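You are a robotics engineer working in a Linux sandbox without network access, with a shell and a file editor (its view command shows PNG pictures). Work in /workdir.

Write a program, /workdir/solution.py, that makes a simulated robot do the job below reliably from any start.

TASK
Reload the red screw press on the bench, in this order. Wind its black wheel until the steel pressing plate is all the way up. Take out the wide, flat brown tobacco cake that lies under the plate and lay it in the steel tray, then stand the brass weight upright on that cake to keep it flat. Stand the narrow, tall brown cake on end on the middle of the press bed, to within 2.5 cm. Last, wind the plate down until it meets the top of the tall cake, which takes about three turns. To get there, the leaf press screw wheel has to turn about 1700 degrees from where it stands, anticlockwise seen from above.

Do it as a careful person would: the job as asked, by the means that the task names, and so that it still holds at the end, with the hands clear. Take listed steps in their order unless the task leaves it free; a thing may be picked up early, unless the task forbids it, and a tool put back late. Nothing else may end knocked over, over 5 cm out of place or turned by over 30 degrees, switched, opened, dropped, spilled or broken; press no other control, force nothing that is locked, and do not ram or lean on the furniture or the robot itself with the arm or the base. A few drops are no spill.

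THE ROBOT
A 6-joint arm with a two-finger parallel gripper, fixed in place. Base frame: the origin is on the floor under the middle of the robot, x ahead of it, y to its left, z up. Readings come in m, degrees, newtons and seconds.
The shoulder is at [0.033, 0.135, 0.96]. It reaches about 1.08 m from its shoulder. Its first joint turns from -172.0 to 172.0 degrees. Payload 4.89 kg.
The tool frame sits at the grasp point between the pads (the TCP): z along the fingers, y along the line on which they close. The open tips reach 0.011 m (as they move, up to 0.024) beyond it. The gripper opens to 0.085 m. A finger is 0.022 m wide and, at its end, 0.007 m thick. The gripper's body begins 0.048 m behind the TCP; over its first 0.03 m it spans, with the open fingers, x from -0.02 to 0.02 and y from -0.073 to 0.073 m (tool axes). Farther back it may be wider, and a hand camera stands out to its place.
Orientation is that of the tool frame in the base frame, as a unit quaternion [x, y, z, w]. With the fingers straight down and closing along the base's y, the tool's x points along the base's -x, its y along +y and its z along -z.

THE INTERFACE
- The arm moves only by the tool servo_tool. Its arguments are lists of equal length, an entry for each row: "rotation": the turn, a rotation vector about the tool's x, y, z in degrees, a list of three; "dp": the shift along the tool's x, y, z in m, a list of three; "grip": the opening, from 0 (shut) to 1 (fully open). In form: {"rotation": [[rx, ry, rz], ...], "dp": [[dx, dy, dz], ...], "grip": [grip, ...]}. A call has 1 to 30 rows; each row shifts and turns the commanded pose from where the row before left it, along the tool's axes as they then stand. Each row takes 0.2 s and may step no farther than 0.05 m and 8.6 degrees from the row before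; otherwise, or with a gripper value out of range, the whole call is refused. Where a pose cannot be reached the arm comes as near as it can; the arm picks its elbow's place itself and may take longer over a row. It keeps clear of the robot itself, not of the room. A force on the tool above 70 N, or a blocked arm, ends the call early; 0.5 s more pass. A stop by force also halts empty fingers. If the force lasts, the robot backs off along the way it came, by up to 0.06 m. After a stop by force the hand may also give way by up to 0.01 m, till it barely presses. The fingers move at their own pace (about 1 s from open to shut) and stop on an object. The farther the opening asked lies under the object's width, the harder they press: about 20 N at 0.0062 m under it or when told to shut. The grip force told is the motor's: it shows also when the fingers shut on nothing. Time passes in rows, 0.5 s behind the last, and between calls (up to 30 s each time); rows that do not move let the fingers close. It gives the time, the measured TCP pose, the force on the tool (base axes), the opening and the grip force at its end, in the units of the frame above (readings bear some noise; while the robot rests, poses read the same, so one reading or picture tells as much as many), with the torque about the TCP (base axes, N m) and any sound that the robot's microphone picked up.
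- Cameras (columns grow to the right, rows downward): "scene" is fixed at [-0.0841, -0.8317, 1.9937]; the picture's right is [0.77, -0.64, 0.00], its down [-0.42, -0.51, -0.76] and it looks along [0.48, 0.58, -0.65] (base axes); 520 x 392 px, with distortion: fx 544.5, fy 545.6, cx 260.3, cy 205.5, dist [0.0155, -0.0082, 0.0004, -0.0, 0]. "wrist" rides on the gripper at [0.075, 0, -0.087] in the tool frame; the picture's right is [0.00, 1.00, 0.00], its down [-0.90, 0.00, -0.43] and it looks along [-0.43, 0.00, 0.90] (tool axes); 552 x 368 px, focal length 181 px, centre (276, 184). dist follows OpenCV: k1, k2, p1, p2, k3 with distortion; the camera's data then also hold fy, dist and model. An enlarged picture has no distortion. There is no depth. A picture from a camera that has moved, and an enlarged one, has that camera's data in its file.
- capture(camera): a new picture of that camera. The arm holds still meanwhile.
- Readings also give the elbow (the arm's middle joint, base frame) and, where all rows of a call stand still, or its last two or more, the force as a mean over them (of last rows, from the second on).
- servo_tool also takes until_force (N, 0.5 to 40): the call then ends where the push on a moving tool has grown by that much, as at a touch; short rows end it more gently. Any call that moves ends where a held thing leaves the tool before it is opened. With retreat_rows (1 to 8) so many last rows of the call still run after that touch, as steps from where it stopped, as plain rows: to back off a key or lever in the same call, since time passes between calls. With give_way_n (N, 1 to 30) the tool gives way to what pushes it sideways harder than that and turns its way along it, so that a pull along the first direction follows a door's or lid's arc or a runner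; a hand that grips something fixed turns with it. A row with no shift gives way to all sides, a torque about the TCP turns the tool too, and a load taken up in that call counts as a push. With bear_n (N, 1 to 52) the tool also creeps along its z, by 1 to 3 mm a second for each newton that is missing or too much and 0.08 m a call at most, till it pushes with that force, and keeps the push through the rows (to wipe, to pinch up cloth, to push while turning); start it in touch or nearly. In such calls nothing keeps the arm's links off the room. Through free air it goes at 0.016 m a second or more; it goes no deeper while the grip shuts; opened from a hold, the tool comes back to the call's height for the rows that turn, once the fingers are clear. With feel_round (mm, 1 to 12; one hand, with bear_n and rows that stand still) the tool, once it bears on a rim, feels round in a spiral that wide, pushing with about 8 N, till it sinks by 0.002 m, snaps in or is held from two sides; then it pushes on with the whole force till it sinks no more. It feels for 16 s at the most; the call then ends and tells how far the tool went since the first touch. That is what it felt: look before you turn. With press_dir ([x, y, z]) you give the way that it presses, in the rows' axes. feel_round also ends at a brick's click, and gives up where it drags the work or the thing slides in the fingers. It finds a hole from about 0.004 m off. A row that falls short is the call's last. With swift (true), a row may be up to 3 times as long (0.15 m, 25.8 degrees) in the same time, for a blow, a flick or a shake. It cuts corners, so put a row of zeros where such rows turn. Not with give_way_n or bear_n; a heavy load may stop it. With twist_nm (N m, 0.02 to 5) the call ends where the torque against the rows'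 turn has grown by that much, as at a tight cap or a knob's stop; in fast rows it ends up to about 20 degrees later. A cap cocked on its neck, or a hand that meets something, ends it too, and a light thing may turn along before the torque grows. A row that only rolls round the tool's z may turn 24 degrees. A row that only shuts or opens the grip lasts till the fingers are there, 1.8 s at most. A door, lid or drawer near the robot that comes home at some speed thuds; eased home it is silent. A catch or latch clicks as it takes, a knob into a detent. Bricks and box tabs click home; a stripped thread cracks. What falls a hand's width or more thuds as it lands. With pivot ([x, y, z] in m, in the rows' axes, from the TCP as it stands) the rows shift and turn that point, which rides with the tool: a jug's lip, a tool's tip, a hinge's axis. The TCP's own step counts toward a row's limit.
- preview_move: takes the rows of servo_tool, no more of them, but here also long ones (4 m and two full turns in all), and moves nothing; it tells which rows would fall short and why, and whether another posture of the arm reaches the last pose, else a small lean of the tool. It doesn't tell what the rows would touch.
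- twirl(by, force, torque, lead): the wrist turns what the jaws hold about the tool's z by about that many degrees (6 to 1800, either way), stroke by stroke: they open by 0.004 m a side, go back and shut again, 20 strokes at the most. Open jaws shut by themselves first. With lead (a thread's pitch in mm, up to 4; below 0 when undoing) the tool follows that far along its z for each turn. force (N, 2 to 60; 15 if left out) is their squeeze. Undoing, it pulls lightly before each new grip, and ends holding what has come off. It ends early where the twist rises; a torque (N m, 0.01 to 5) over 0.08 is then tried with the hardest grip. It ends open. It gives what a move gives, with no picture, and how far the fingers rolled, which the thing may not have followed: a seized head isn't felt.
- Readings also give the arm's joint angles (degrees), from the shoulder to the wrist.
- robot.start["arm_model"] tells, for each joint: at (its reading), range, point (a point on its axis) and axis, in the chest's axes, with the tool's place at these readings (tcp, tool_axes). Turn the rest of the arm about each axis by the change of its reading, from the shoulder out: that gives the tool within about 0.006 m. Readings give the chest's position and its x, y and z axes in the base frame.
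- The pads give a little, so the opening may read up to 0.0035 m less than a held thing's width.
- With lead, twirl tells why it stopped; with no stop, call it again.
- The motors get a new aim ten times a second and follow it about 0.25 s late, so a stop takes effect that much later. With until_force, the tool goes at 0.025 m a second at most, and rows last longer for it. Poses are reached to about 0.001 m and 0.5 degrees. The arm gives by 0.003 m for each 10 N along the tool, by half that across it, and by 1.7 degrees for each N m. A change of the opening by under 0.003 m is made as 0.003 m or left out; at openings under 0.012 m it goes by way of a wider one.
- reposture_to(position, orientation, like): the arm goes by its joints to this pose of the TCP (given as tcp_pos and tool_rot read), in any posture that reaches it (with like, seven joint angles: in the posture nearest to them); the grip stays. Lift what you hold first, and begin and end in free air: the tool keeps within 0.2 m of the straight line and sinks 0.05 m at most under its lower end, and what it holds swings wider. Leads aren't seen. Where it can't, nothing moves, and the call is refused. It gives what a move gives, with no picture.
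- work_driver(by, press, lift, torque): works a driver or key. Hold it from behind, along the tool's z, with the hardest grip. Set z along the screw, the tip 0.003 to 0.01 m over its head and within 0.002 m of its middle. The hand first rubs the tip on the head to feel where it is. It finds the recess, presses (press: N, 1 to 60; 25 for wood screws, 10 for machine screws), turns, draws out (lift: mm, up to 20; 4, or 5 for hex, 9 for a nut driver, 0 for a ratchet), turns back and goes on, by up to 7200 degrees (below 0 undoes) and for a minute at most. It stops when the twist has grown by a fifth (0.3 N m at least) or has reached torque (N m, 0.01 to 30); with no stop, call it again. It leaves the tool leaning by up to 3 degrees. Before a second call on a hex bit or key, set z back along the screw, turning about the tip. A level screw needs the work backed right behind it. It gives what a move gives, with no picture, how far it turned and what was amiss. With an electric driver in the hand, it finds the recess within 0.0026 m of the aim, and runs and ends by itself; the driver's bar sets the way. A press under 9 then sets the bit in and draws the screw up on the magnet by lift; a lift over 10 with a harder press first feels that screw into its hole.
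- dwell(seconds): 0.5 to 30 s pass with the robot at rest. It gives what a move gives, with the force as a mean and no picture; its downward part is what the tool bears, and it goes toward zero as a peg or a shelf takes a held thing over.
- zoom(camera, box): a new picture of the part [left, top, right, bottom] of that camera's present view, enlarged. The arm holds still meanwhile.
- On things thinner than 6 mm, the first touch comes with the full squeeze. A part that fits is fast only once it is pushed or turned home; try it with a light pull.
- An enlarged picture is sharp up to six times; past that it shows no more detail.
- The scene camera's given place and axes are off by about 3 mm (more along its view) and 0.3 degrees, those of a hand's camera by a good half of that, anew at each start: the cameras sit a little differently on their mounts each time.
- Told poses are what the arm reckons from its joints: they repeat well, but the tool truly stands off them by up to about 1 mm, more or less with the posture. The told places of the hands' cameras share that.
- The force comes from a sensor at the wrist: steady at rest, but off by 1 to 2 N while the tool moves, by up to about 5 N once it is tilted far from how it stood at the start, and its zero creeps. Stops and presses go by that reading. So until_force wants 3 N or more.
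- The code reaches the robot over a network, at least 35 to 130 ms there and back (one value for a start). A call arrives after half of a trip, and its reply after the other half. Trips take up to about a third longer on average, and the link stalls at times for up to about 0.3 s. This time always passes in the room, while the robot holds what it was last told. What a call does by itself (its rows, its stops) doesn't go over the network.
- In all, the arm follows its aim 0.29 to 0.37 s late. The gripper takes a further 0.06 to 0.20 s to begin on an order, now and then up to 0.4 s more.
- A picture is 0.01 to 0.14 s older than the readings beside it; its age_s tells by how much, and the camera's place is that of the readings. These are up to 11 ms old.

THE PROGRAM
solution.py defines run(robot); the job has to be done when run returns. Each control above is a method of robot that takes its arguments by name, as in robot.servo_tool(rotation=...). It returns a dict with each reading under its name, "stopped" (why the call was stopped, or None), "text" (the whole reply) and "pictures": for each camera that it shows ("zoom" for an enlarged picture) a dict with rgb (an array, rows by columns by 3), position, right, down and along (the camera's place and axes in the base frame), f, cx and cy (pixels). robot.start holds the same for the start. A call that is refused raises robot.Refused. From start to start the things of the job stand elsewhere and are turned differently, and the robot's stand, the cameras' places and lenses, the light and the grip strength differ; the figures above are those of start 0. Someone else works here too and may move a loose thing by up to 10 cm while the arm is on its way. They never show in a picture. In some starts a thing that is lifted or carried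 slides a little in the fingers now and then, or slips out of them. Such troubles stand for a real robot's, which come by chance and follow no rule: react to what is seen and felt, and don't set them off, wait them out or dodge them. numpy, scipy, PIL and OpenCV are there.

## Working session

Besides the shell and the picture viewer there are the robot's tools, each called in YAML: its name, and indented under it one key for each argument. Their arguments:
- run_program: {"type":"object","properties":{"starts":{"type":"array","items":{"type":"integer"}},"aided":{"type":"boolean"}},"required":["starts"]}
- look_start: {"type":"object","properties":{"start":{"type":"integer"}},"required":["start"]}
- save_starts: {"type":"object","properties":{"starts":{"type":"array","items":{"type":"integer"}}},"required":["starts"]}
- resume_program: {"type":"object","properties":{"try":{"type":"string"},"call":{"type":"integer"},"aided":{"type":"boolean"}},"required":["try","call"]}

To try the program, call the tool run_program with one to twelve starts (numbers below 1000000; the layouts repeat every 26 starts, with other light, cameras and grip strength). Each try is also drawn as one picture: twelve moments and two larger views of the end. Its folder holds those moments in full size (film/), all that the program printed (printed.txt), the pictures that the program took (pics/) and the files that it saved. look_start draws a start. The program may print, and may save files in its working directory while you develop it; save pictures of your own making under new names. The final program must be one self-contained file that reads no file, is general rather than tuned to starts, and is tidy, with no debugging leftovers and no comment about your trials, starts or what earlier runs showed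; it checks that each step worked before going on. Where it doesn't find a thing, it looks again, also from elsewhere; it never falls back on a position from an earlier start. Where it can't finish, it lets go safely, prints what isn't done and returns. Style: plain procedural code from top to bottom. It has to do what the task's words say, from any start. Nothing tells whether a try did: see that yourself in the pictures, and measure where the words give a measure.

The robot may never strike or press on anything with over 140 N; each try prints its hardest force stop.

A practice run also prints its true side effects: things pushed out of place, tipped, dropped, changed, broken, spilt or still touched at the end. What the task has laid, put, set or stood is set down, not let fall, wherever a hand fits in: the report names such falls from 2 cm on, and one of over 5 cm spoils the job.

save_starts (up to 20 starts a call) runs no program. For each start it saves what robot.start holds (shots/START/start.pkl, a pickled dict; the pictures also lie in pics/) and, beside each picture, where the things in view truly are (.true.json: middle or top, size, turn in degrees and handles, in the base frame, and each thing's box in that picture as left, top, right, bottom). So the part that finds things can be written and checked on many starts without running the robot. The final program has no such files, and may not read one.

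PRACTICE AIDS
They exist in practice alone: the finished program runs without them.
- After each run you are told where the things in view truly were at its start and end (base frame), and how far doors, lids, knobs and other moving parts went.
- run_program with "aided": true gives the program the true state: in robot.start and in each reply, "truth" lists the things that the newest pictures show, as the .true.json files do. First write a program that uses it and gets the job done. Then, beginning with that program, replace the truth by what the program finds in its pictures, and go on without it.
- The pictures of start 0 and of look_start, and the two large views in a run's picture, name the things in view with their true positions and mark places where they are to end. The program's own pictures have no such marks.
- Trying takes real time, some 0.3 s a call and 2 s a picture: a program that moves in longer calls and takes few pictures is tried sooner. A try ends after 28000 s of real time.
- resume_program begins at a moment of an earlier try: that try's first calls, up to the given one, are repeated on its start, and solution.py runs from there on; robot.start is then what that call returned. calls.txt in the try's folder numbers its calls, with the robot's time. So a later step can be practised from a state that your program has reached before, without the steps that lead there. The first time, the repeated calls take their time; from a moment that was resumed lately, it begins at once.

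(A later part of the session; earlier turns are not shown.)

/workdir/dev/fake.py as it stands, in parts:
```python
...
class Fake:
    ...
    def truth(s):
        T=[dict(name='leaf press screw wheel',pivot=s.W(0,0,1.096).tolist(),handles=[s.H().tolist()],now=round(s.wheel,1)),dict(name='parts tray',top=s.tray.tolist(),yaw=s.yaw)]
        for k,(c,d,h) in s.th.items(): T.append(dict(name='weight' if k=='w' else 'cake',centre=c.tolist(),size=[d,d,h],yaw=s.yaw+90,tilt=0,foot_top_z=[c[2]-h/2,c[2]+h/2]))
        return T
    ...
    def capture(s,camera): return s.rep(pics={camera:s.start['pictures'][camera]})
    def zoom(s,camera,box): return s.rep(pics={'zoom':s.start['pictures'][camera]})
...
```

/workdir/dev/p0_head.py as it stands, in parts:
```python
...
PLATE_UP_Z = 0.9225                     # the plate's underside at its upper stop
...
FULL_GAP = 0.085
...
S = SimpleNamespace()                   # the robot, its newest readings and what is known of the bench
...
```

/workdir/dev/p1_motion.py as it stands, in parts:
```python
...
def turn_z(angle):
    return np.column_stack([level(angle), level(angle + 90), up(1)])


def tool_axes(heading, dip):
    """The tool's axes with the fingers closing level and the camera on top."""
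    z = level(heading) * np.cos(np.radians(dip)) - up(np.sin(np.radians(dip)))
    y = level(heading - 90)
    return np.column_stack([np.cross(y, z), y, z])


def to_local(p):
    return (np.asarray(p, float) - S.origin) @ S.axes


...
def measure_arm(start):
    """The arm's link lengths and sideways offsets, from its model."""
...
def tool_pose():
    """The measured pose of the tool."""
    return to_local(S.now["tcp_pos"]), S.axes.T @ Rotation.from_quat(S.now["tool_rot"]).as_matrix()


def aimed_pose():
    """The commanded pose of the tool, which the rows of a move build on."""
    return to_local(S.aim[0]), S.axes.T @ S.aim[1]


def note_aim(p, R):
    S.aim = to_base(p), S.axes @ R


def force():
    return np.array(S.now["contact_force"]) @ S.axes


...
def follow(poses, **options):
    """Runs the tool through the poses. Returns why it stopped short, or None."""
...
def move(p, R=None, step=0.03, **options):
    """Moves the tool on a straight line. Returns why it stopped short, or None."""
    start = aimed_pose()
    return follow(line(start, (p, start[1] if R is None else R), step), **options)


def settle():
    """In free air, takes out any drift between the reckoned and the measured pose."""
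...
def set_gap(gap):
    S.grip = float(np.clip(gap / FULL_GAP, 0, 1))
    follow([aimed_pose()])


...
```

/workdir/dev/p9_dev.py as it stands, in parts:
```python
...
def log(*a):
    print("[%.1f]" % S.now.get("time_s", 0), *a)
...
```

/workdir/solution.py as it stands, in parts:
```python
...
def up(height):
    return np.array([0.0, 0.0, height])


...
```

```bash
cd /workdir; cat > /tmp/t2.py <<'E'
import sys,pickle,numpy as np
sys.path.insert(0,'/workdir/dev');import lib
exec(open('/workdir/dev/p0_head.py').read()+open('/workdir/dev/p1_motion.py').read()+open('/workdir/dev/p3_task.py').read())
for n in range(26):
    st=pickle.load(open(f'/workdir/shots/{n}/start.pkl','rb'));o,yaw=lib.truth(n)
    S.origin=np.array([*o,0]);S.axes=lib.Rz(yaw);S.arm=measure_arm(st)
    print(n,to_local(S.arm.root).round(3),yaw,end=' | ')
print();print(S.arm)
E
python3 /tmp/t2.py; ls runs/00[3-6]*/pics | head -80; ls pics | head -50
```

```text
0 [-0.72  0.12  0.96] 0.0 | 1 [-0.77 -0.23  0.96] 0.0 | 2 [-0.688 -0.187  0.96 ] -45.0 | 3 [-0.67 -0.33  0.96] 0.0 | 4 [-0.72 -0.08  0.96] 0.0 | 5 [-0.687 -0.322  0.96 ] 45.0 | 6 [-0.72 -0.08  0.96] 0.0 | 7 [-0.72 -0.08  0.96] 0.0 | 8 [-0.78 -0.22  0.96] -90.0 | 9 [-0.638 -0.238  0.96 ] -45.0 | 10 [-0.688 -0.187  0.96 ] -45.0 | 11 [-0.687 -0.088  0.96 ] -45.0 | 12 [-0.67 -0.33  0.96] 0.0 | 13 [-0.688 -0.187  0.96 ] -45.0 | 14 [-0.72  0.12  0.96] 0.0 | 15 [-0.687 -0.222  0.96 ] 45.0 | 16 [-0.638 -0.238  0.96 ] -45.0 | 17 [-0.737 -0.223  0.96 ] 45.0 | 18 [-0.77 -0.23  0.96] 0.0 | 19 [-0.687 -0.322  0.96 ] 45.0 | 20 [-0.67 -0.33  0.96] 0.0 | 21 [-0.688 -0.187  0.96 ] -45.0 | 22 [-0.638 -0.238  0.96 ] -45.0 | 23 [-0.78 -0.22  0.96] -90.0 | 24 [-0.688 -0.187  0.96 ] -45.0 | 25 [-0.688 -0.323  0.96 ] 45.0 | 
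namespace(root=array([ 0.0599, -0.0002,  0.96  ]), side=array([0.    , 0.138 , 0.138 , 0.007 , 0.007 , 0.134 , 0.1339]), limits=array([[-170.,  170.],
       [ -95.,  112.],
       [   0.,    0.],
       [   2.,  164.],
       [ -66.,  273.],
       [-170.,  170.],
       [-175.,  175.]]), upper=np.float64(0.4250560141420929), fore=np.float64(0.3919707769719574), wrist=np.float64(0.09999688000000001), hand=np.float64(0.24205772999999997))
runs/003_start16/pics:
000_scene.json
000_scene.png
000_wrist.json
000_wrist.png
001_zoom.json
001_zoom.png
002_zoom.json
002_zoom.png
003_zoom.json
003_zoom.png

runs/003_start4/pics:
000_scene.json
000_scene.png
000_wrist.json
000_wrist.png
001_zoom.json
001_zoom.png
002_zoom.json
002_zoom.png
003_zoom.json
003_zoom.png

runs/004_start16/pics:
000_scene.json
000_scene.png
000_wrist.json
000_wrist.png
002_wrist.json
002_wrist.png
003_scene.json
003_scene.png
005_wrist.json
005_wrist.png
009_wrist.json
009_wrist.png
010_zoom.json
010_zoom.png
015_wrist.json
015_wrist.png
019_wrist.json
019_wrist.png
024_wrist.json
024_wrist.png
029_wrist.json
029_wrist.png
030_zoom.json
030_zoom.png

runs/005_start16/pics:
000_scene.json
000_scene.png
000_wrist.json
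000_wrist.png
002_zoom.json
002_zoom.png
005_zoom.json
005_zoom.png
007_zoom.json
007_zoom.png
010_zoom.json
010_zoom.png

runs/006_start20/pics:
000_scene.json
000_scene.png
000_wrist.json
000_wrist.png
025_wrist.json
025_wrist.png
026_zoom.json
026_zoom.png
027_wrist.json
027_wrist.png
028_zoom.json
028_zoom.png
031_wrist.json
031_wrist.png
032_zoom.json
s.png
sc0.png
sc18.png
sc9.png
z.png
```

View /workdir/runs/009_start2/film.png

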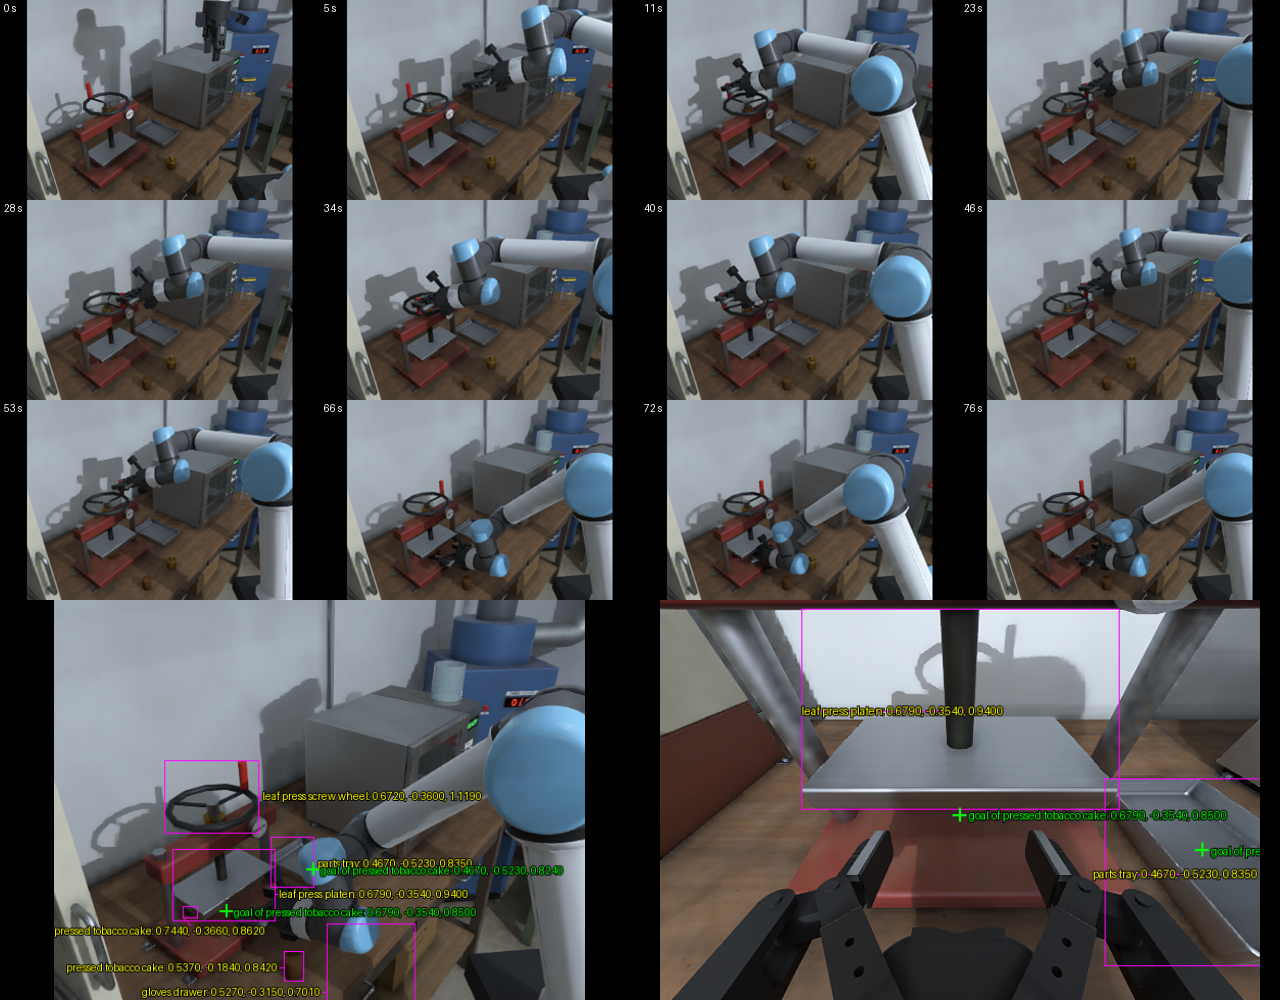

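```bash
cd /workdir; python3 - <<'E'
import cv2,numpy as np,glob
f=sorted(glob.glob('runs/005_start16/pics/*zoom.png'))
ims=[cv2.imread(x) for x in f];print([i.shape for i in ims])
g=lambda i:(255*(i/255.)**0.6).astype(np.uint8)
W=np.vstack([np.hstack([g(i) for i in ims[:2]]),np.hstack([g(i) for i in ims[2:4]])])
cv2.imwrite('pics/s.png',cv2.resize(W,None,fx=1.5,fy=1.5,interpolation=cv2.INTER_CUBIC))
E
cat dev/e3.py | head -50; cat dev/m3.py
```

```text
[(392, 520, 3), (392, 520, 3), (392, 520, 3), (392, 520, 3)]
def now(r): return [t.get('now') for t in r.get('truth',[]) if 'wheel' in t['name']]
def wzoom(robot,X,h):
    p=robot.capture(camera='wrist')['pictures']['wrist'];u,v=pj(p,X);r=p['f']*h/((np.array(X)-p['position'])@p['along'])
    return robot.zoom(camera='wrist',box=[int(max(0,u-r)),int(max(0,v-r*0.667)),int(min(552,u+r)),int(min(368,v+r*0.667))])
def run(robot):
    init(robot);S['scene']=robot.start['pictures']['scene']
    tr=robot.start['truth']
    w=[t for t in tr if 'wheel' in t['name']][0]
    P=np.array(w['pivot']);H=np.array(w['handles'][0])
    yaw=[t for t in tr if 'weight' in t['name']][0]['yaw']-90
    Q=Rot.from_euler('z',yaw,degrees=True).as_matrix()
    W=lambda x,y,z: Q@np.array([x,y,z])+[P[0],P[1],0]
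    az=np.degrees(np.arctan2(P[1],P[0]-0.06))
    R=aim(az,20);u=np.array([np.cos(np.radians(az)),np.sin(np.radians(az)),0])
    p=P-u*0.25;p[2]=1.27
    q,ok=ik(p,R,flipseed(p));print(q,ok)
    r=note(robot.reposture_to(position=p.tolist(),orientation=Rot.from_matrix(R).as_quat().tolist(),like=q.tolist()))
    G=np.r_[H[:2],1.165]
    r=move(robot,G-R[:,2]*0.08,R,grip=0.6)
    move(robot,G,R,step=0.01)
    setgrip(robot,0.0)
    a0=np.arctan2(*(H-P)[1::-1])
    circ=lambda angs:[(np.r_[P[:2]+0.085*np.array([np.cos(a),np.sin(a)]),G[2]],R) for a in a0+np.radians(angs)]
    for k in range(6):
        r=follow(robot,circ(k*270+np.arange(1,31)*9))
        print(k,show(r),now(r))
    for k in range(6):
        r=follow(robot,circ(1620+k*30+np.arange(1,11)*3),until_force=12)
        print(k,show(r),now(r),r['text'])
        if r['stopped']:break
    r=note(robot.dwell(seconds=0.5));print(show(r),now(r))
    setgrip(robot,0.05)
    p,_=pose();move(robot,p-R[:,2]*0.06+[0,0,0.03],R)
    move(robot,W(-0.25,0,1.2),aim(yaw,20),grip=1)
    move(robot,W(-0.2,0,0.93),aim(yaw,15))
    wzoom(robot,W(0,0,0.91),0.17)
    wzoom(robot,W(-0.05,0,0.89),0.06)
    move(robot,W(-0.2,0.1,0.95),aim(yaw-25,20))
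    wzoom(robot,W(0,0,0.91),0.17)
    move(robot,W(-0.2,-0.2,0.97),aim(yaw-15,35))
    wzoom(robot,W(-0.03,-0.27,0.83),0.15)
    wzoom(robot,W(0,0,0.91),0.17)
    move(robot,W(-0.31,-0.13,0.91),aim(yaw,35))
    wzoom(robot,W(-0.23,-0.13,0.85),0.06)
    wzoom(robot,W(-0.03,-0.27,0.83),0.15)
    zoomat(robot,W(0,0,0.97),0.25)
from lib import *
import glob
F=sorted(glob.glob('/workdir/runs/006_start20/pics/*zoom.png'))
A=[local(loadpic(f),*truth(20)) for f in F]
def o(x,y):
    i=int(x//552)+3*int(y//392);return (A[i],x%552,y%392)
def t(name,*pts): print(name,*tri([o(*p) for p in pts]))
def z(name,p,h): print(name,onz(*o(*p),h))
t('plate FL top',(77,186),(1244,234))
t('plate FR top',(480,186),(1582,153),(882,587))
t('plate FL bot',(81,213),(1249,261))
t('plate FR bot',(476,214),(1579,172),(895,603))
t('plate RL',(134,114),(1193,135))
t('plate RR',(421,114),(1474,90),(891,459))
z('cake front foot',(832,281),0.85)
z('base FL',(20,356),0.85);z('base FR',(536,356),0.85);z('base RR',(1003,529),0.85);z('base FR',(1030,700),0.85)
z('col L front',(93,278),0.85);z('col R',(463,278),0.85);z('colR l',(445,268),0.85);z('colR r',(481,268),0.85)
t('tray RL',(120,455),(138,845));t('tray RR',(340,417),(371,844));t('tray FR',(485,684),(496,1066));t('tray FL',(192,758),(180,1070))
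z('w foot',(1384,724),0.82);z('w top',(1384,499),0.881);z('w top l',(1330,499),0.881)
for h in (0.858,0.86,0.862):z('w shoulder',(1384,650),h);z('w sh l',(1289,567),h)
z('cond foot',(1,1),0.82) 
z('cond',(551,522),0.825);z('cond',(460,395),0.825);z('cond',(480,845),0.825)
# beam from the scene zoom, on the plane x=-0.025
def onx(p,u,v,x):
    d=ray(p,u,v);return p['position']+d*(x-p['position'][0])/d[0]
for n,p,x in [('plate FL top',(733,1046),-0.055),('plate FL bot',(733,1061),-0.055),('beam FL top',(664,905),-0.025),('beam FL bot',(666,950),-0.025),('beam FR top',(964,876),-0.025),('beam FR bot',(964,912),-0.025),('gauge top',(908,880),-0.04),('gauge bot',(908,929),-0.04),('hub top',(810,820),0),('rim l',(709,831),0.04),('base FL bot',(666,1165),-0.075)]:
    print(n,onx(*o(*p),x))
```

View /workdir/pics/s.png

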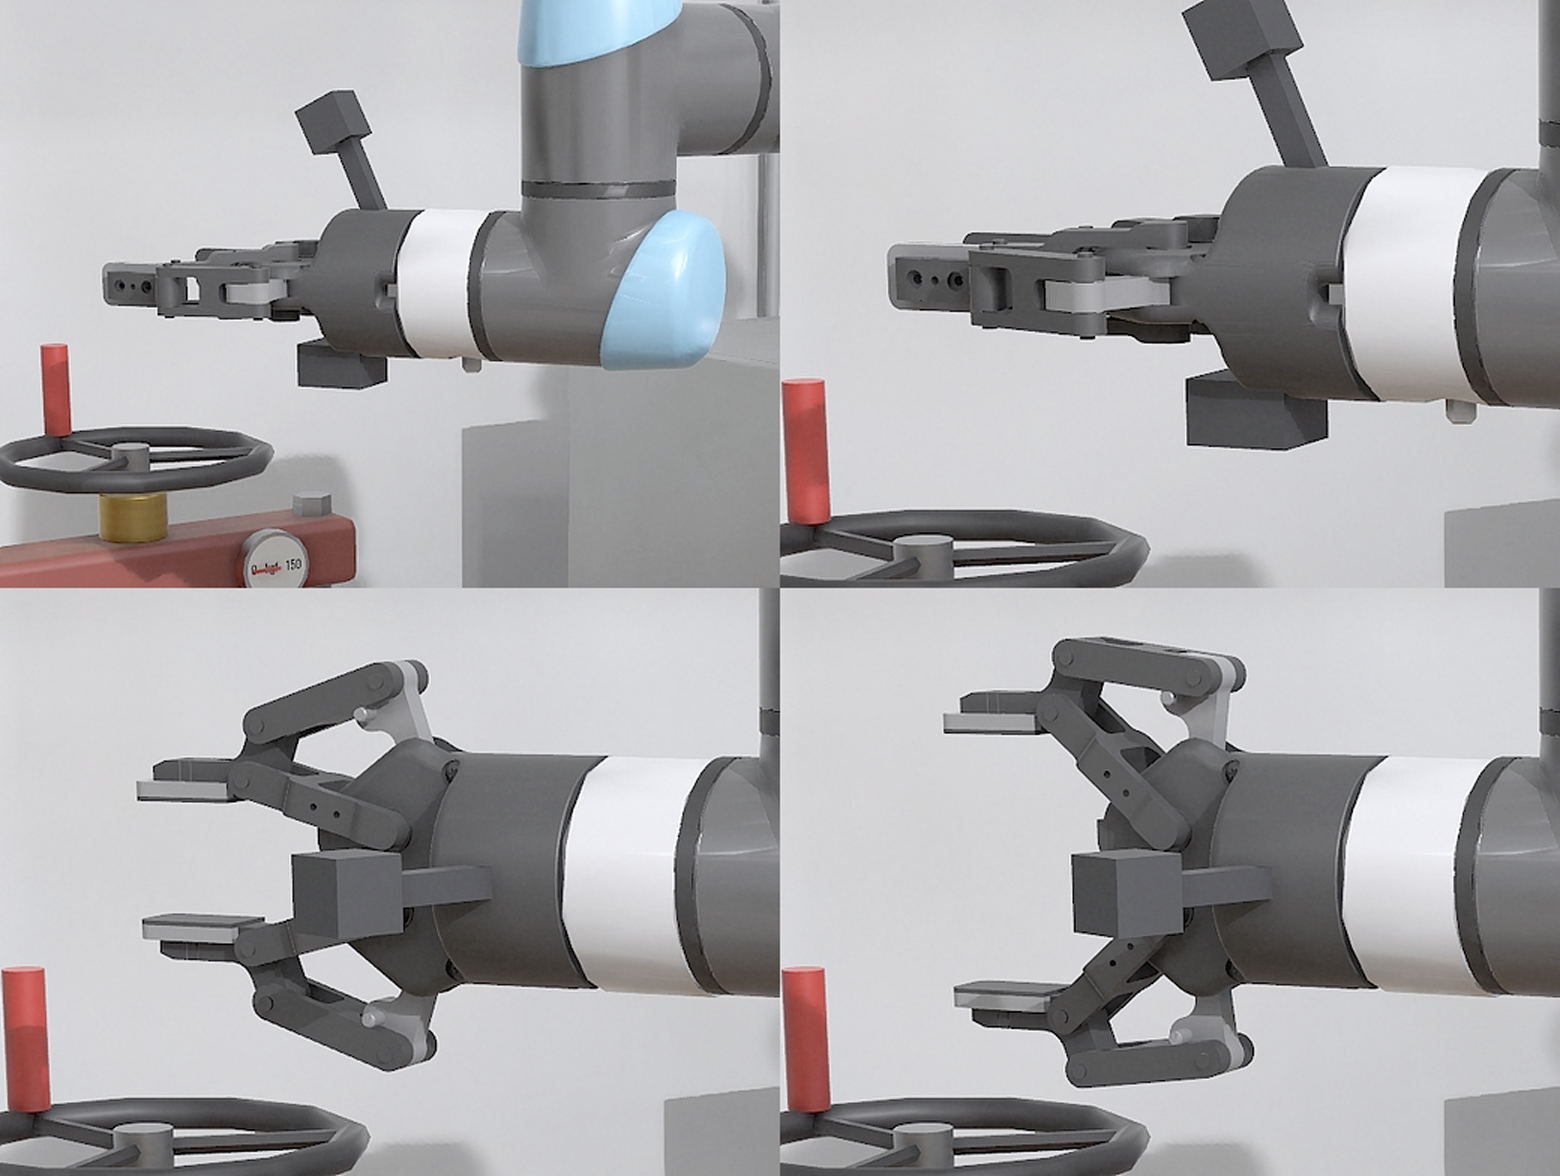

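```bash
cd /workdir; sed -n 48,84p runs/009_start1/printed.txt | cut -c1-200; ls runs/009_start1; grep -n "" runs/009_start2/calls.txt | cut -c1-150 | sed -n 20,40p; cat runs/005_start16/calls.txt | cut -c1-200; cat runs/005_start16/printed.txt | cut -c1-200 | head -20
```

```text
[111.3] heading 10.491477012331602 0.03296654268802557
[111.3] travel [-0.3056 -0.144   0.9235] room 0.0600 enough 0.0180 1
      truth weight [-0.23  -0.13   0.851] -> [-0.202 -0.155  0.851] tilt 0 yaw 89.0 tcp [-0.3058 -0.1426  0.9231]
      truth weight [-0.202 -0.155  0.851] -> [-0.186 -0.17   0.851] tilt 0 yaw 91.0 tcp [-0.3057 -0.1428  0.9232]
[114.4] heading 5.8659711417265346 0.03296654268802557
[114.4] travel [-0.2625 -0.1779  0.9235] room 0.0600 enough 0.0180 1
[115.5] pick weight [-0.186 -0.17   0.82 ] 5.8659711417265346
[121.8] gap 0.042 42.5 [-0.5 -2.1 -0.3]
[121.8] heading -19.17983011986423 0.017066115894266876
[121.8] carry_over [0.007]
[121.8] carry room 0.03984915560906535
      inhand weight [4.2602 0.333  3.9345] tilt 0 at [-0.121 -0.246  0.893] gap 0.042 t 124.5
[124.5] carry 0.042 [ 0.8 -0.8 -5.1] None
[124.5] heading -19.17983011986423 0.017066115894266876
[124.5] carry_over [0.007]
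[124.5] carry room 0.017066115894266827
      inhand weight [-17.5604   0.0476   1.0635] tilt 0 at [-0.065 -0.265  0.879] gap 0.0408 t 127.3
[127.3] carry 0.0408 [-0.6 -1.4  2.8] None
[128.4] lower [-0.     0.     0.015] [ 0.2 -0.6  0.8] gap 0.0408
[129.7] let go 2 0.00344813281095788
[131.9] heading -18.84213788365566 0.01977969553694172
[131.9] travel [-0.1378 -0.2402  0.9515] room 0.0417 enough 0.0180 1
[133.5] pick weight [-0.065 -0.265  0.848] -18.84213788365566
[139.5] gap 0.042 42.5 [ 0.3 -1.4  0.2]
[139.5] heading -19.17983011986423 0.017066115894266876
[139.5] carry_over [0.007]
[139.5] carry room 0.019779695536941644
      inhand weight [ 3.6058 -0.0917  4.1243] tilt 0 at [-0.121 -0.246  0.893] gap 0.042 t 141.5
[141.5] carry 0.042 [ 1.  -1.1 -5.3] None
[141.5] heading -19.17983011986423 0.017066115894266876
[141.5] carry_over [0.007]
[141.5] carry room 0.01706611589426677
[143.6] carry 0.042 [ 0.6 -1.2 -4.7] None
[147.4] lower [-0.      0.      0.0005] [ 0.9 -1.6 -3.1] gap 0.042
[148.6] let go 2 0.003448132810957859
[150.9] survey 0 0.13124086281068711
[150.9] travel [-0.33 -0.06  1.  ] room 0.0422 enough 0.0180 1
calls.txt
film
film.png
pics
printed.txt
shots.pkl
solution.py
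20:20 54.3 s servo_tool
21:21 55.2 s servo_tool
22:22 56.1 s servo_tool
23:23 58.6 s servo_tool
24:24 59.5 s servo_tool
25:25 59.6 s capture
26:26 61.5 s servo_tool
27:27 61.5 s zoom
28:28 63.5 s servo_tool
29:29 63.6 s capture
30:30 65.8 s servo_tool
31:31 65.8 s zoom
32:32 67.3 s servo_tool
33:33 67.4 s capture
34:34 69.7 s servo_tool
35:35 72.0 s servo_tool
36:36 74.1 s servo_tool
37:37 75.6 s servo_tool
38:38 75.6 s zoom
1 3.9 s reposture_to
2 4.0 s zoom
3 5.8 s servo_tool
4 5.9 s zoom
5 9.2 s servo_tool
6 9.3 s zoom
7 10.8 s servo_tool
8 10.9 s zoom
[-37.6707 -18.792    0.     110.6073   1.8172 -64.3279   0.0009] True
t=3.9 F=[-2.6, 1.6, -6.3] T=[-0.38, -0.8, -0.08] gap=0.0852 gf=0.1 q=[-37.8, -18.8, 0.0, 110.5, 1.6, -64.0, -0.1] stop=None
grip 0.04 t=5.8 F=[-2.5, 1.6, -6.1] T=[-0.38, -0.78, -0.08] gap=0.0399 gf=0.0 q=[-37.8, -18.8, 0.0, 110.5, 1.6, -64.1, -0.1] stop=None
move [ 0.58 -0.1   1.25] err mm [-0.1  0.2  0.4] deg 0.13 t=9.2 F=[-1.9, 0.9, -6.1] T=[-0.4, -0.79, 0.0] gap=0.0399 gf=0.0 q=[-37.8, -18.9, 0.0, 110.6, 1.6, -64.1, -90.1] stop=None
grip 0.085 t=10.8 F=[-1.9, 1.1, -6.0] T=[-0.39, -0.77, -0.04] gap=0.0852 gf=0.1 q=[-37.8, -18.9, 0.0, 110.6, 1.6, -64.1, -90.0] stop=None
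```

```bash
cd /workdir; cat dev/e2.py; cat dev/m2.py
```

```text
def run(robot):
    init(robot);S['scene']=robot.start['pictures']['scene']
    tr=robot.start['truth']
    w=[t for t in tr if 'wheel' in t['name']][0]
    P=np.array(w['pivot']);H=np.array(w['handles'][0])
    R=aim(-12,0);p=np.array([0.58,-0.1,1.25])
    q,ok=ik(p,R,flipseed(p));print(q,ok)
    r=note(robot.reposture_to(position=p.tolist(),orientation=Rot.from_matrix(R).as_quat().tolist(),like=q.tolist()))
    print(show(r));out=[]
    out.append((pose(),zoomat(robot,p-R[:,2]*0.13,0.2)))
    setgrip(robot,0.04)
    out.append((pose(),zoomat(robot,p-R[:,2]*0.07,0.13)))
    move(robot,p,R@Rot.from_euler('z',-90,degrees=True).as_matrix())
    out.append((pose(),zoomat(robot,p-R[:,2]*0.07,0.13)))
    setgrip(robot,0.085)
    out.append((pose(),zoomat(robot,p-R[:,2]*0.07,0.13)))
    pickle.dump(out,open('z.pkl','wb'))
from lib import *
out=pickle.load(open('/workdir/runs/005_start16/z.pkl','rb'))
ims=[]
for i,((p,R),r) in enumerate(out):
    z=r['pictures']['zoom']
    a=0 if i<2 else 1
    sgn=1 if R[2,a]>0 else -1
    k=2800 if i==0 else 3600
    W,H=800,640
    uu,vv=np.meshgrid(np.arange(W),np.arange(H))
    zz=0.03-uu/k; xx=sgn*(H/2-vv)/k
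    X=p+zz[...,None]*R[:,2]+xx[...,None]*R[:,a]
    uv=proj(z,X).astype(np.float32)
    im=cv2.remap(z['rgb'],uv[...,0]-.5,uv[...,1]-.5,cv2.INTER_CUBIC)
    im=(255*(im/255.)**0.6).astype(np.uint8)
    for t in np.arange(0.02,-0.3,-0.02):
        u=int((0.03-t)*k);cv2.line(im,(u,0),(u,H),(0,255,0),1);cv2.putText(im,'%d'%round(t*1000),(u+2,12),0,0.4,(255,0,0))
    for t in np.arange(-0.1,0.11,0.02):
        v=int(H/2-sgn*t*k);cv2.line(im,(0,v),(W,v),(0,255,0),1);cv2.putText(im,'%d'%round(t*1000),(2,v-2),0,0.4,(255,0,0))
    ims.append(im)
Image.fromarray(np.vstack([np.hstack(ims[:2]),np.hstack(ims[2:])])).save('/workdir/pics/s.png')
```

```bash
cd /workdir; cat > dev/mkexp.py <<'E'
"""python3 dev/mkexp.py START EXPERIMENT.py [more parts]: builds a solution.py for resume_program."""
import sys,pickle,numpy as np
sys.path.insert(0,'/workdir/dev');import lib
n=int(sys.argv[1])
src=''.join(open('/workdir/dev/'+f).read() for f in ['p0_head.py','p1_motion.py']+sys.argv[3:])
exec(open('/workdir/dev/p0_head.py').read()+open('/workdir/dev/p1_motion.py').read())
st=pickle.load(open(f'/workdir/shots/{n%26}/start.pkl','rb'));o,yaw=lib.truth(n);a=measure_arm(st)
arm=', '.join(f"{k}=np.array({np.asarray(v).tolist()})" for k,v in vars(a).items())
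src+=f'''
def resume(robot):
    S.robot, S.now, S.grip, S.handle, S.tray, S.foot, S.held, S.plate_z = robot, robot.start, 1.0, None, None, {{}}, None, PLATE_UP_Z
    S.arm = SimpleNamespace({arm})
    S.origin, S.axes = np.array({[*o.tolist(),0]}), turn_z({yaw})
    S.grip = min(1.0, robot.start["finger_gap"] / FULL_GAP)
    note_aim(*tool_pose())
'''+open(sys.argv[2]).read()+open('/workdir/dev/p9_dev.py').read()
open('/workdir/solution.py','w').write(src)
E
cat > dev/x1.py <<'E'
def run(robot):
    resume(robot)
    y = -0.055
    move(np.array([-0.1, y, 0.92]), tool_axes(0, 18)); set_gap(0)
    for dip, z in ((18, 0.872), (14, 0.878), (15, 0.891), (12, 0.890), (10, 0.889), (10, 0.892), (7, 0.888), (7, 0.895), (4, 0.887), (4, 0.90)):
        R = tool_axes(0, dip)
        move(np.array([-0.045, y, z]), R, step=0.01, until_force=8); settle()
        follow([aimed_pose()] * 2)
        F0, T0 = force(), np.array(S.now["ft_torque"]) @ S.axes
        st = move(np.array([0.05, y, z]), R, step=0.002, until_force=4)
        p = tool_pose()[0]
        move(aimed_pose()[0] + [0.002, 0, 0], R); follow([aimed_pose()] * 2)
        F, T = force() - F0, np.array(S.now["ft_torque"]) @ S.axes - T0
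        log(dip, z, "stop x %.4f" % p[0], bool(st), "F", F, "T", T, "line: -Fz*dx+Fx*dz=Ty")
        move(np.array([-0.045, y, z]), R, step=0.01)
E
python3 dev/mkexp.py 2 dev/x1.py; python3 -c "import ast;ast.parse(open('solution.py').read())"
```

```text
(no output)
```

resume_program:
  try: "009_start2"
  call: 38
  aided: true

```text
start 2: the program ran to its end; ended at 210 s after 73 calls; force stops 0; side effects: none; picture: runs/010_start2/film.png
truly, at the start (base frame, m): leaf press screw wheel middle [0.686, -0.359, 1.119], turned to 1700.0 degrees (shut 0.0, open 2240.0); parts tray top [0.467, -0.523, 0.824], turned 135.0 degrees; test weight middle [0.424, -0.283, 0.851], turned 45.0 degrees; pressed tobacco cake middle [0.537, -0.184, 0.842], turned 45.0 degrees
truly, at the end (base frame, m): leaf press screw wheel middle [0.672, -0.36, 1.119], turned to 0.0 degrees (shut 0.0, open 2240.0); pressed tobacco cake middle [0.744, -0.366, 0.862], turned 47.0 degrees; parts tray top [0.467, -0.523, 0.824], turned 135.0 degrees; pressed tobacco cake middle [0.537, -0.184, 0.842], turned 45.0 degrees; leaf press bed top [0.679, -0.354, 0.85], turned -135.0 degrees; leaf press platen middle [0.679, -0.354, 0.94], slid to 0.0 (shut 0.0, open 0.056); gloves drawer middle [0.527, -0.315, 0.701], slid to 0.0 (shut 0.0, open 0.348); parts tray middle [0.467, -0.523, 0.835], turned 135.0 degrees
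truly, parts that move: leaf press screw wheel turns from 0 (shut) to 2240 (open) degrees: 1700 at the start, -0 to 1700 on the way, 0 at the end; leaf press platen slides from 0 (shut) to 56 (open) mm: 42.5 at the start, 0 to 42.5 on the way, 0 at the end; gloves drawer slides from 0 (shut) to 348 (open) mm: 0 at the start, 0 to 0 on the way, 0 at the end
[91.6] 18 0.872 stop x 0.0044 True F [-4.7376 -0.6364  0.7   ] T [-0.0424  0.1838 -0.07  ] line: -Fz*dx+Fx*dz=Ty
[103.3] 14 0.878 stop x 0.0022 True F [-4.9497 -1.1314  0.5   ] T [-0.0424  0.2121  0.04  ] line: -Fz*dx+Fx*dz=Ty
[113.6] 15 0.891 stop x -0.0128 True F [-1.7678  1.3435 -1.    ] T [-0.0212  0.0212 -0.17  ] line: -Fz*dx+Fx*dz=Ty
[124.7] 12 0.89 stop x -0.0006 True F [-3.3234  0.0707  0.8   ] T [ 0.0141 -0.1838  0.    ] line: -Fz*dx+Fx*dz=Ty
[140.4] 10 0.889 stop x 0.0347 True F [-6.0811  0.8485  0.7   ] T [-0.0566 -0.2121  0.01  ] line: -Fz*dx+Fx*dz=Ty
[154.6] 10 0.892 stop x 0.0027 True F [-1.7678 -0.2121 -1.3   ] T [-0.0071 -0.1485  0.06  ] line: -Fz*dx+Fx*dz=Ty
[167.3] 7 0.888 stop x -0.0023 True F [-4.8083 -0.7071 -1.4   ] T [-0.0354  0.0636 -0.05  ] line: -Fz*dx+Fx*dz=Ty
[181.4] 7 0.895 stop x 0.0097 True F [-2.8284 -0.7071 -0.2   ] T [-0.0212 -0.3465  0.13  ] line: -Fz*dx+Fx*dz=Ty
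[194.3] 4 0.887 stop x -0.0045 True F [-5.2326 -2.2627 -1.    ] T [-0.0283  0.099   0.18  ] line: -Fz*dx+Fx*dz=Ty
[208.3] 4 0.9 stop x 0.0067 True F [-2.2627  0.      0.1   ] T [ 0.     -0.2687  0.    ] line: -Fz*dx+Fx*dz=Ty
```

```bash
cd /workdir; cat > dev/x2.py <<'E'
def run(robot):
    resume(robot)
    y = -0.04
    move(np.array([-0.1, y, 0.92]), tool_axes(0, 18)); set_gap(0.03)
    zc = lambda d: 0.88625 + 0.01675 * np.cos(np.radians(d)) - 0.0785 * np.sin(np.radians(d))
    for dip, dz in ((14, 0), (17, 0), (20, 0), (20, -0.002), (20, -0.004), (20, 0.002), (20, 0.004), (23, 0), (23, -0.003)):
        R = tool_axes(0, dip); z = zc(dip) + dz
        move(np.array([-0.03, y, z]), R, step=0.01, until_force=8); settle()
        st = move(np.array([0.05, y, z]), R, step=0.002, until_force=4)
        p = tool_pose()[0]
        log(dip, dz, "z %.4f stop x %.4f" % (z, p[0]), bool(st), p, S.now["contact_force"])
        move(np.array([-0.03, y, z]), R, step=0.01)
    R = tool_axes(0, 20); z = zc(20) - 0.001
    move(np.array([-0.06, 0.0375, z + 0.003]), R, step=0.01); set_gap(0.08)
    move(np.array([-0.03, 0.0375, z]), R, step=0.01); settle()
    st = move(np.array([0.05, 0.0375, z]), R, step=0.002, until_force=4)
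    log("in", tool_pose()[0], st)
    move(aimed_pose()[0] - [0.0015, 0, 0]); set_gap(0); log(S.now["finger_gap"], S.now["grip_force"], force())
    move(aimed_pose()[0] - [0.04, 0, 0], step=0.004); log(S.now["finger_gap"], S.now["grip_force"], force())
    set_gap(0.08)
    move(np.array([-0.06, 0.0375, z + 0.003]), R, step=0.01); move(np.array([-0.2, 0, 0.93]), R, step=0.02); robot.capture(camera="wrist")
E
python3 dev/mkexp.py 2 dev/x2.py; python3 -c "import ast;ast.parse(open('solution.py').read())"
```

```text
(no output)
```

resume_program:
  try: "009_start2"
  call: 38
  aided: true

```text
start 2: the program ran to its end; ended at 182 s after 54 calls; force stops 0; side effects: none; picture: runs/011_start2/film.png
truly, at the start (base frame, m): leaf press screw wheel middle [0.686, -0.359, 1.119], turned to 1700.0 degrees (shut 0.0, open 2240.0); parts tray top [0.467, -0.523, 0.824], turned 135.0 degrees; test weight middle [0.424, -0.283, 0.851], turned 45.0 degrees; pressed tobacco cake middle [0.537, -0.184, 0.842], turned 45.0 degrees
truly, at the end (base frame, m): leaf press screw wheel middle [0.672, -0.36, 1.119], turned to 0.0 degrees (shut 0.0, open 2240.0); pressed tobacco cake middle [0.751, -0.372, 0.862], turned 48.0 degrees; parts tray top [0.467, -0.523, 0.824], turned 135.0 degrees; test weight middle [0.424, -0.283, 0.851], turned 45.0 degrees; pressed tobacco cake middle [0.537, -0.184, 0.842], turned 45.0 degrees; leaf press bed top [0.679, -0.354, 0.85], turned -135.0 degrees; leaf press platen middle [0.679, -0.354, 0.94], slid to 0.0 (shut 0.0, open 0.056); gloves drawer middle [0.527, -0.315, 0.701], slid to 0.0 (shut 0.0, open 0.348); tied leaf stack middle [0.679, -0.014, 0.832], turned -141.0 degrees; parts tray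 middle [0.467, -0.523, 0.835], turned 135.0 degrees
truly, parts that move: leaf press screw wheel turns from 0 (shut) to 2240 (open) degrees: 1700 at the start, 0 to 1700 on the way, 0 at the end; leaf press platen slides from 0 (shut) to 56 (open) mm: 0 at the start, 0 to 0 on the way, 0 at the end; gloves drawer slides from 0 (shut) to 348 (open) mm: 0 at the start, 0 to 0 on the way, 0 at the end
[87.3] 14 0 z 0.8835 stop x 0.0101 True [ 0.0101 -0.0395  0.8841] [-1.3, -2.9, 3.2]
[96.9] 17 0 z 0.8793 stop x 0.0146 True [ 0.0146 -0.0404  0.8788] [-2.6, -4.7, 0.4]
[104.7] 20 0 z 0.8751 stop x 0.0102 True [ 0.0102 -0.0402  0.8758] [-1.7, -3.7, 0.9]
[115.5] 20 -0.002 z 0.8731 stop x 0.0245 True [ 0.0245 -0.0398  0.874 ] [-2.4, -3.1, 2.6]
[127.1] 20 -0.004 z 0.8711 stop x 0.0250 True [ 0.025  -0.04    0.8721] [-1.7, -2.6, 2.7]
[136.4] 20 0.002 z 0.8771 stop x 0.0057 True [ 0.0057 -0.0407  0.8774] [-1.3, -3.9, 2.5]
[144.7] 20 0.004 z 0.8791 stop x -0.0011 True [-0.0011 -0.0403  0.8796] [-1.3, -3.1, 2.8]
[153.8] 23 0 z 0.8710 stop x 0.0102 True [ 0.0102 -0.0402  0.8712] [-1.7, -3.2, 2.8]
[159.1] 23 -0.003 z 0.8680 stop x -0.0285 True [-0.0285 -0.0397  0.8691] [-1.1, -3.0, 6.6]
[170.9] in [0.0111 0.0378 0.8748] stopped in row 24: the force on the tool changed by as much as was asked; the commanded pose now lies on the row's line, as far along as the tool got
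      truth flat cake [0.0544 0.0375 0.862 ] -> [0.0636 0.0382 0.862 ] tilt 0 yaw 48.0 tcp [0.0097 0.0381 0.8749]
[173.7] 0.0 35.2 [ 0.9192 -3.3234  3.2   ]
[176.4] 0.0 35.2 [ 1.5556 -2.8284  3.1   ]
```

```bash
cd /workdir; cat > dev/x3.py <<'E'
def run(robot):
    resume(robot)
    y = -0.049; dip = 10.5
    R = tool_axes(0, dip); z = 0.874 + 0.024 * np.sin(np.radians(dip)) + 0.011 * np.cos(np.radians(dip))
    move(np.array([-0.1, y, 0.92]), tool_axes(0, 18)); set_gap(0)
    move(np.array([-0.05, y, z + 0.0025]), R, step=0.01, until_force=8); settle()
    st = move(np.array([-0.003, y, z + 0.0025]), R, step=0.003, until_force=4)
    log("in", tool_pose()[0], st, force())
    st = move(aimed_pose()[0] - up(0.008), R, step=0.0008, until_force=3)
    log("down", tool_pose()[0], aimed_pose()[0], z, st, force())
    move(aimed_pose()[0] - up(0.001)); log(force(), S.now["ft_torque"])
    for k in range(3):
        move(aimed_pose()[0] - [0.015, 0, 0], step=0.003); robot.capture(camera="scene"); log(tool_pose()[0], force())
    move(aimed_pose()[0] + [0, 0, 0.005])
    move(np.array([-0.1, y, 0.91]), R, step=0.01); move(np.array([-0.2, 0, 0.93]), tool_axes(0, 18), step=0.02); robot.capture(camera="wrist")
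E
python3 dev/mkexp.py 0 dev/x3.py; python3 -c "import ast;ast.parse(open('solution.py').read())"
```

```text
(no output)
```

resume_program:
  try: "009_start0"
  call: 37
  aided: true

```text
start 0: the program ran to its end; ended at 101 s after 16 calls; force stops 0; side effects: none; picture: runs/012_start0/film.png
truly, at the start (base frame, m): leaf press screw wheel middle [0.789, -0.118, 1.119], turned to 1700.0 degrees (shut 0.0, open 2240.0); parts tray top [0.75, -0.39, 0.824], turned 180.0 degrees; test weight middle [0.55, -0.25, 0.851], turned 90.0 degrees; pressed tobacco cake middle [0.56, -0.1, 0.842], turned 90.0 degrees; leaf drying cabinet vent damper middle [0.647, 0.32, 1.43], turned to -0.0 degrees (shut 0.0, open 90.0); leaf drying cabinet door middle [0.59, 0.418, 1.152], turned to 0.0 degrees (shut 0.0, open 110.0)
truly, at the end (base frame, m): leaf press screw wheel middle [0.78, -0.129, 1.119], turned to -0.0 degrees (shut 0.0, open 2240.0); pressed tobacco cake middle [0.777, -0.168, 0.862], turned 81.0 degrees; parts tray top [0.75, -0.39, 0.824], turned 180.0 degrees; test weight middle [0.55, -0.25, 0.851], turned 90.0 degrees; pressed tobacco cake middle [0.56, -0.1, 0.842], turned 90.0 degrees; leaf press bed top [0.78, -0.12, 0.85], turned -90.0 degrees; leaf press platen middle [0.78, -0.12, 0.94], slid to 0.0 (shut 0.0, open 0.056); gloves drawer middle [0.645, -0.2, 0.701], slid to 0.0 (shut 0.0, open 0.348); tied leaf stack middle [0.54, 0.12, 0.832], turned -96.0 degrees; parts tray middle [0.75, -0.39, 0.835], turned 180.0 degrees
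truly, parts that move: leaf press screw wheel turns from 0 (shut) to 2240 (open) degrees: 1700 at the start, -0 to 1700 on the way, -0 at the end; leaf drying cabinet vent damper turns from 0 (shut) to 90 (open) degrees: -0 at the start, -0 to -0 on the way, -0 at the end; leaf drying cabinet door turns from 0 (shut) to 110 (open) degrees: 0 at the start, 0 to 0 on the way, 0 at the end; leaf press platen slides from 0 (shut) to 56 (open) mm: 42.5 at the start, 0 to 42.5 on the way, 0 at the end; gloves drawer slides from 0 (shut) to 348 (open) mm: 0 at the start, 0 to 0 on the way, 0 at the end
[87.1] in [-0.0031 -0.0493  0.8916] None [ 1.   0.  -4.7]
[89.3] down [-0.0034 -0.0495  0.8887] [-0.003  -0.049   0.8888] 0.889189456595015 stopped in row 8: the force on the tool changed by as much as was asked; the commanded pose now lies on the row's line, as far along as the tool got [ 1.9  0.1 -3.7]
[90.3] [ 1.4  0.2 -1.6] [-0.08, -0.66, 0.02]
[92.0] [-0.0178 -0.0493  0.8884] [ 3.   0.4 -2.1]
      truth flat cake [ 0.027 -0.048  0.862] -> [ 0.012 -0.049  0.862] tilt 0 yaw 81.0 tcp [-0.0322 -0.0497  0.8884]
[93.9] [-0.0322 -0.0497  0.8884] [ 3.3 -0.5 -1.7]
      truth flat cake [ 0.012 -0.049  0.862] -> [-0.002 -0.048  0.862] tilt 0 yaw 81.0 tcp [-0.0466 -0.049   0.8886]
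[95.7] [-0.0466 -0.049   0.8886] [ 3.2  0.5 -1. ]
```

```bash
cd /workdir; cat > dev/data.py <<'E'
import pickle,cv2,glob,numpy as np,sys,os
sys.path.insert(0,'/workdir/dev');import lib
def load(pattern='0*'):
    out=[]
    for d in sorted(glob.glob('/workdir/runs/'+pattern)):
        if not os.path.exists(d+'/shots.pkl'): continue
        n=int(d.split('start')[-1]);o,yaw=lib.truth(n)
        for i,s in enumerate(pickle.load(open(d+'/shots.pkl','rb'))):
            s['run']=d.split('/')[-1];s['i']=i;s['n']=n;s['o']=np.array([*o,0]);s['Q']=lib.Rz(yaw);out.append(s)
    return out
def rgb(s): return cv2.imdecode(s['pic']['rgb'],1)
def sheet(ims,cols,w=552,h=368,names=None,path='/workdir/pics/s.png'):
    W=np.zeros((h*((len(ims)+cols-1)//cols),w*cols,3),np.uint8)
    for i,im in enumerate(ims):
        if im.ndim==2: im=np.dstack([im]*3)
        im=cv2.resize(im,(w,h),interpolation=cv2.INTER_AREA)
        if names: cv2.putText(im,str(names[i]),(2,12),0,0.42,(0,255,0),1)
        W[(i//cols)*h:(i//cols+1)*h,(i%cols)*w:(i%cols+1)*w]=im
    cv2.imwrite(path,W[...,::-1])
E
python3 - <<'E'
import sys;sys.path.insert(0,'/workdir/dev')
from data import *
A=load('009*')
print([(s['i'],s['label'],s['cam']) for s in A if s['n']==7])
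ims=[];names=[]
for n in (0,1,2,7,9,11,13,22):
    B=[s for s in A if s['n']==n]
    for lab,cam in (('lookout','zoom'),('handle','zoom'),('survey','wrist'),('plate','zoom'),('at tall cake','zoom')):
        c=[s for s in B if s['label']==lab and s['cam']==cam] or [B[-1]]
        ims.append(rgb(c[0]));names.append(f"{n} {c[0]['label']}")
sheet(ims,5,386,257,names)
E
```

```text
[(0, '', 'scene'), (1, '', 'wrist'), (2, 'lookout', 'wrist'), (3, 'lookout', 'zoom'), (4, 'handle', 'zoom'), (5, 'survey', 'wrist'), (6, 'plate', 'zoom'), (7, 'survey', 'wrist'), (8, 'at flat cake', 'zoom'), (9, 'near flat cake', 'wrist'), (10, 'find flat cake', 'zoom'), (11, 'at flat cake', 'zoom'), (12, 'near flat cake', 'wrist'), (13, 'tray', 'zoom'), (14, 'held flat cake', 'wrist'), (15, 'find flat cake', 'zoom'), (16, 'survey', 'wrist'), (17, 'at weight', 'zoom'), (18, 'near weight', 'wrist'), (19, 'at flat cake', 'zoom'), (20, 'held weight', 'wrist'), (21, 'find weight', 'zoom'), (22, 'survey', 'wrist'), (23, 'at tall cake', 'zoom'), (24, 'near tall cake', 'wrist'), (25, 'find tall cake', 'zoom'), (26, 'at tall cake', 'zoom'), (27, 'near tall cake', 'wrist'), (28, 'held tall cake', 'wrist'), (29, 'find tall cake', 'zoom'), (30, 'at tall cake', 'zoom'), (31, 'near tall cake', 'wrist'), (32, 'find tall cake', 'zoom'), (33, 'loaded', 'zoom'), (34, 'handle', 'zoom'), (35, 'end', 'zoom'), (36, 'survey', 'wrist')]
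```

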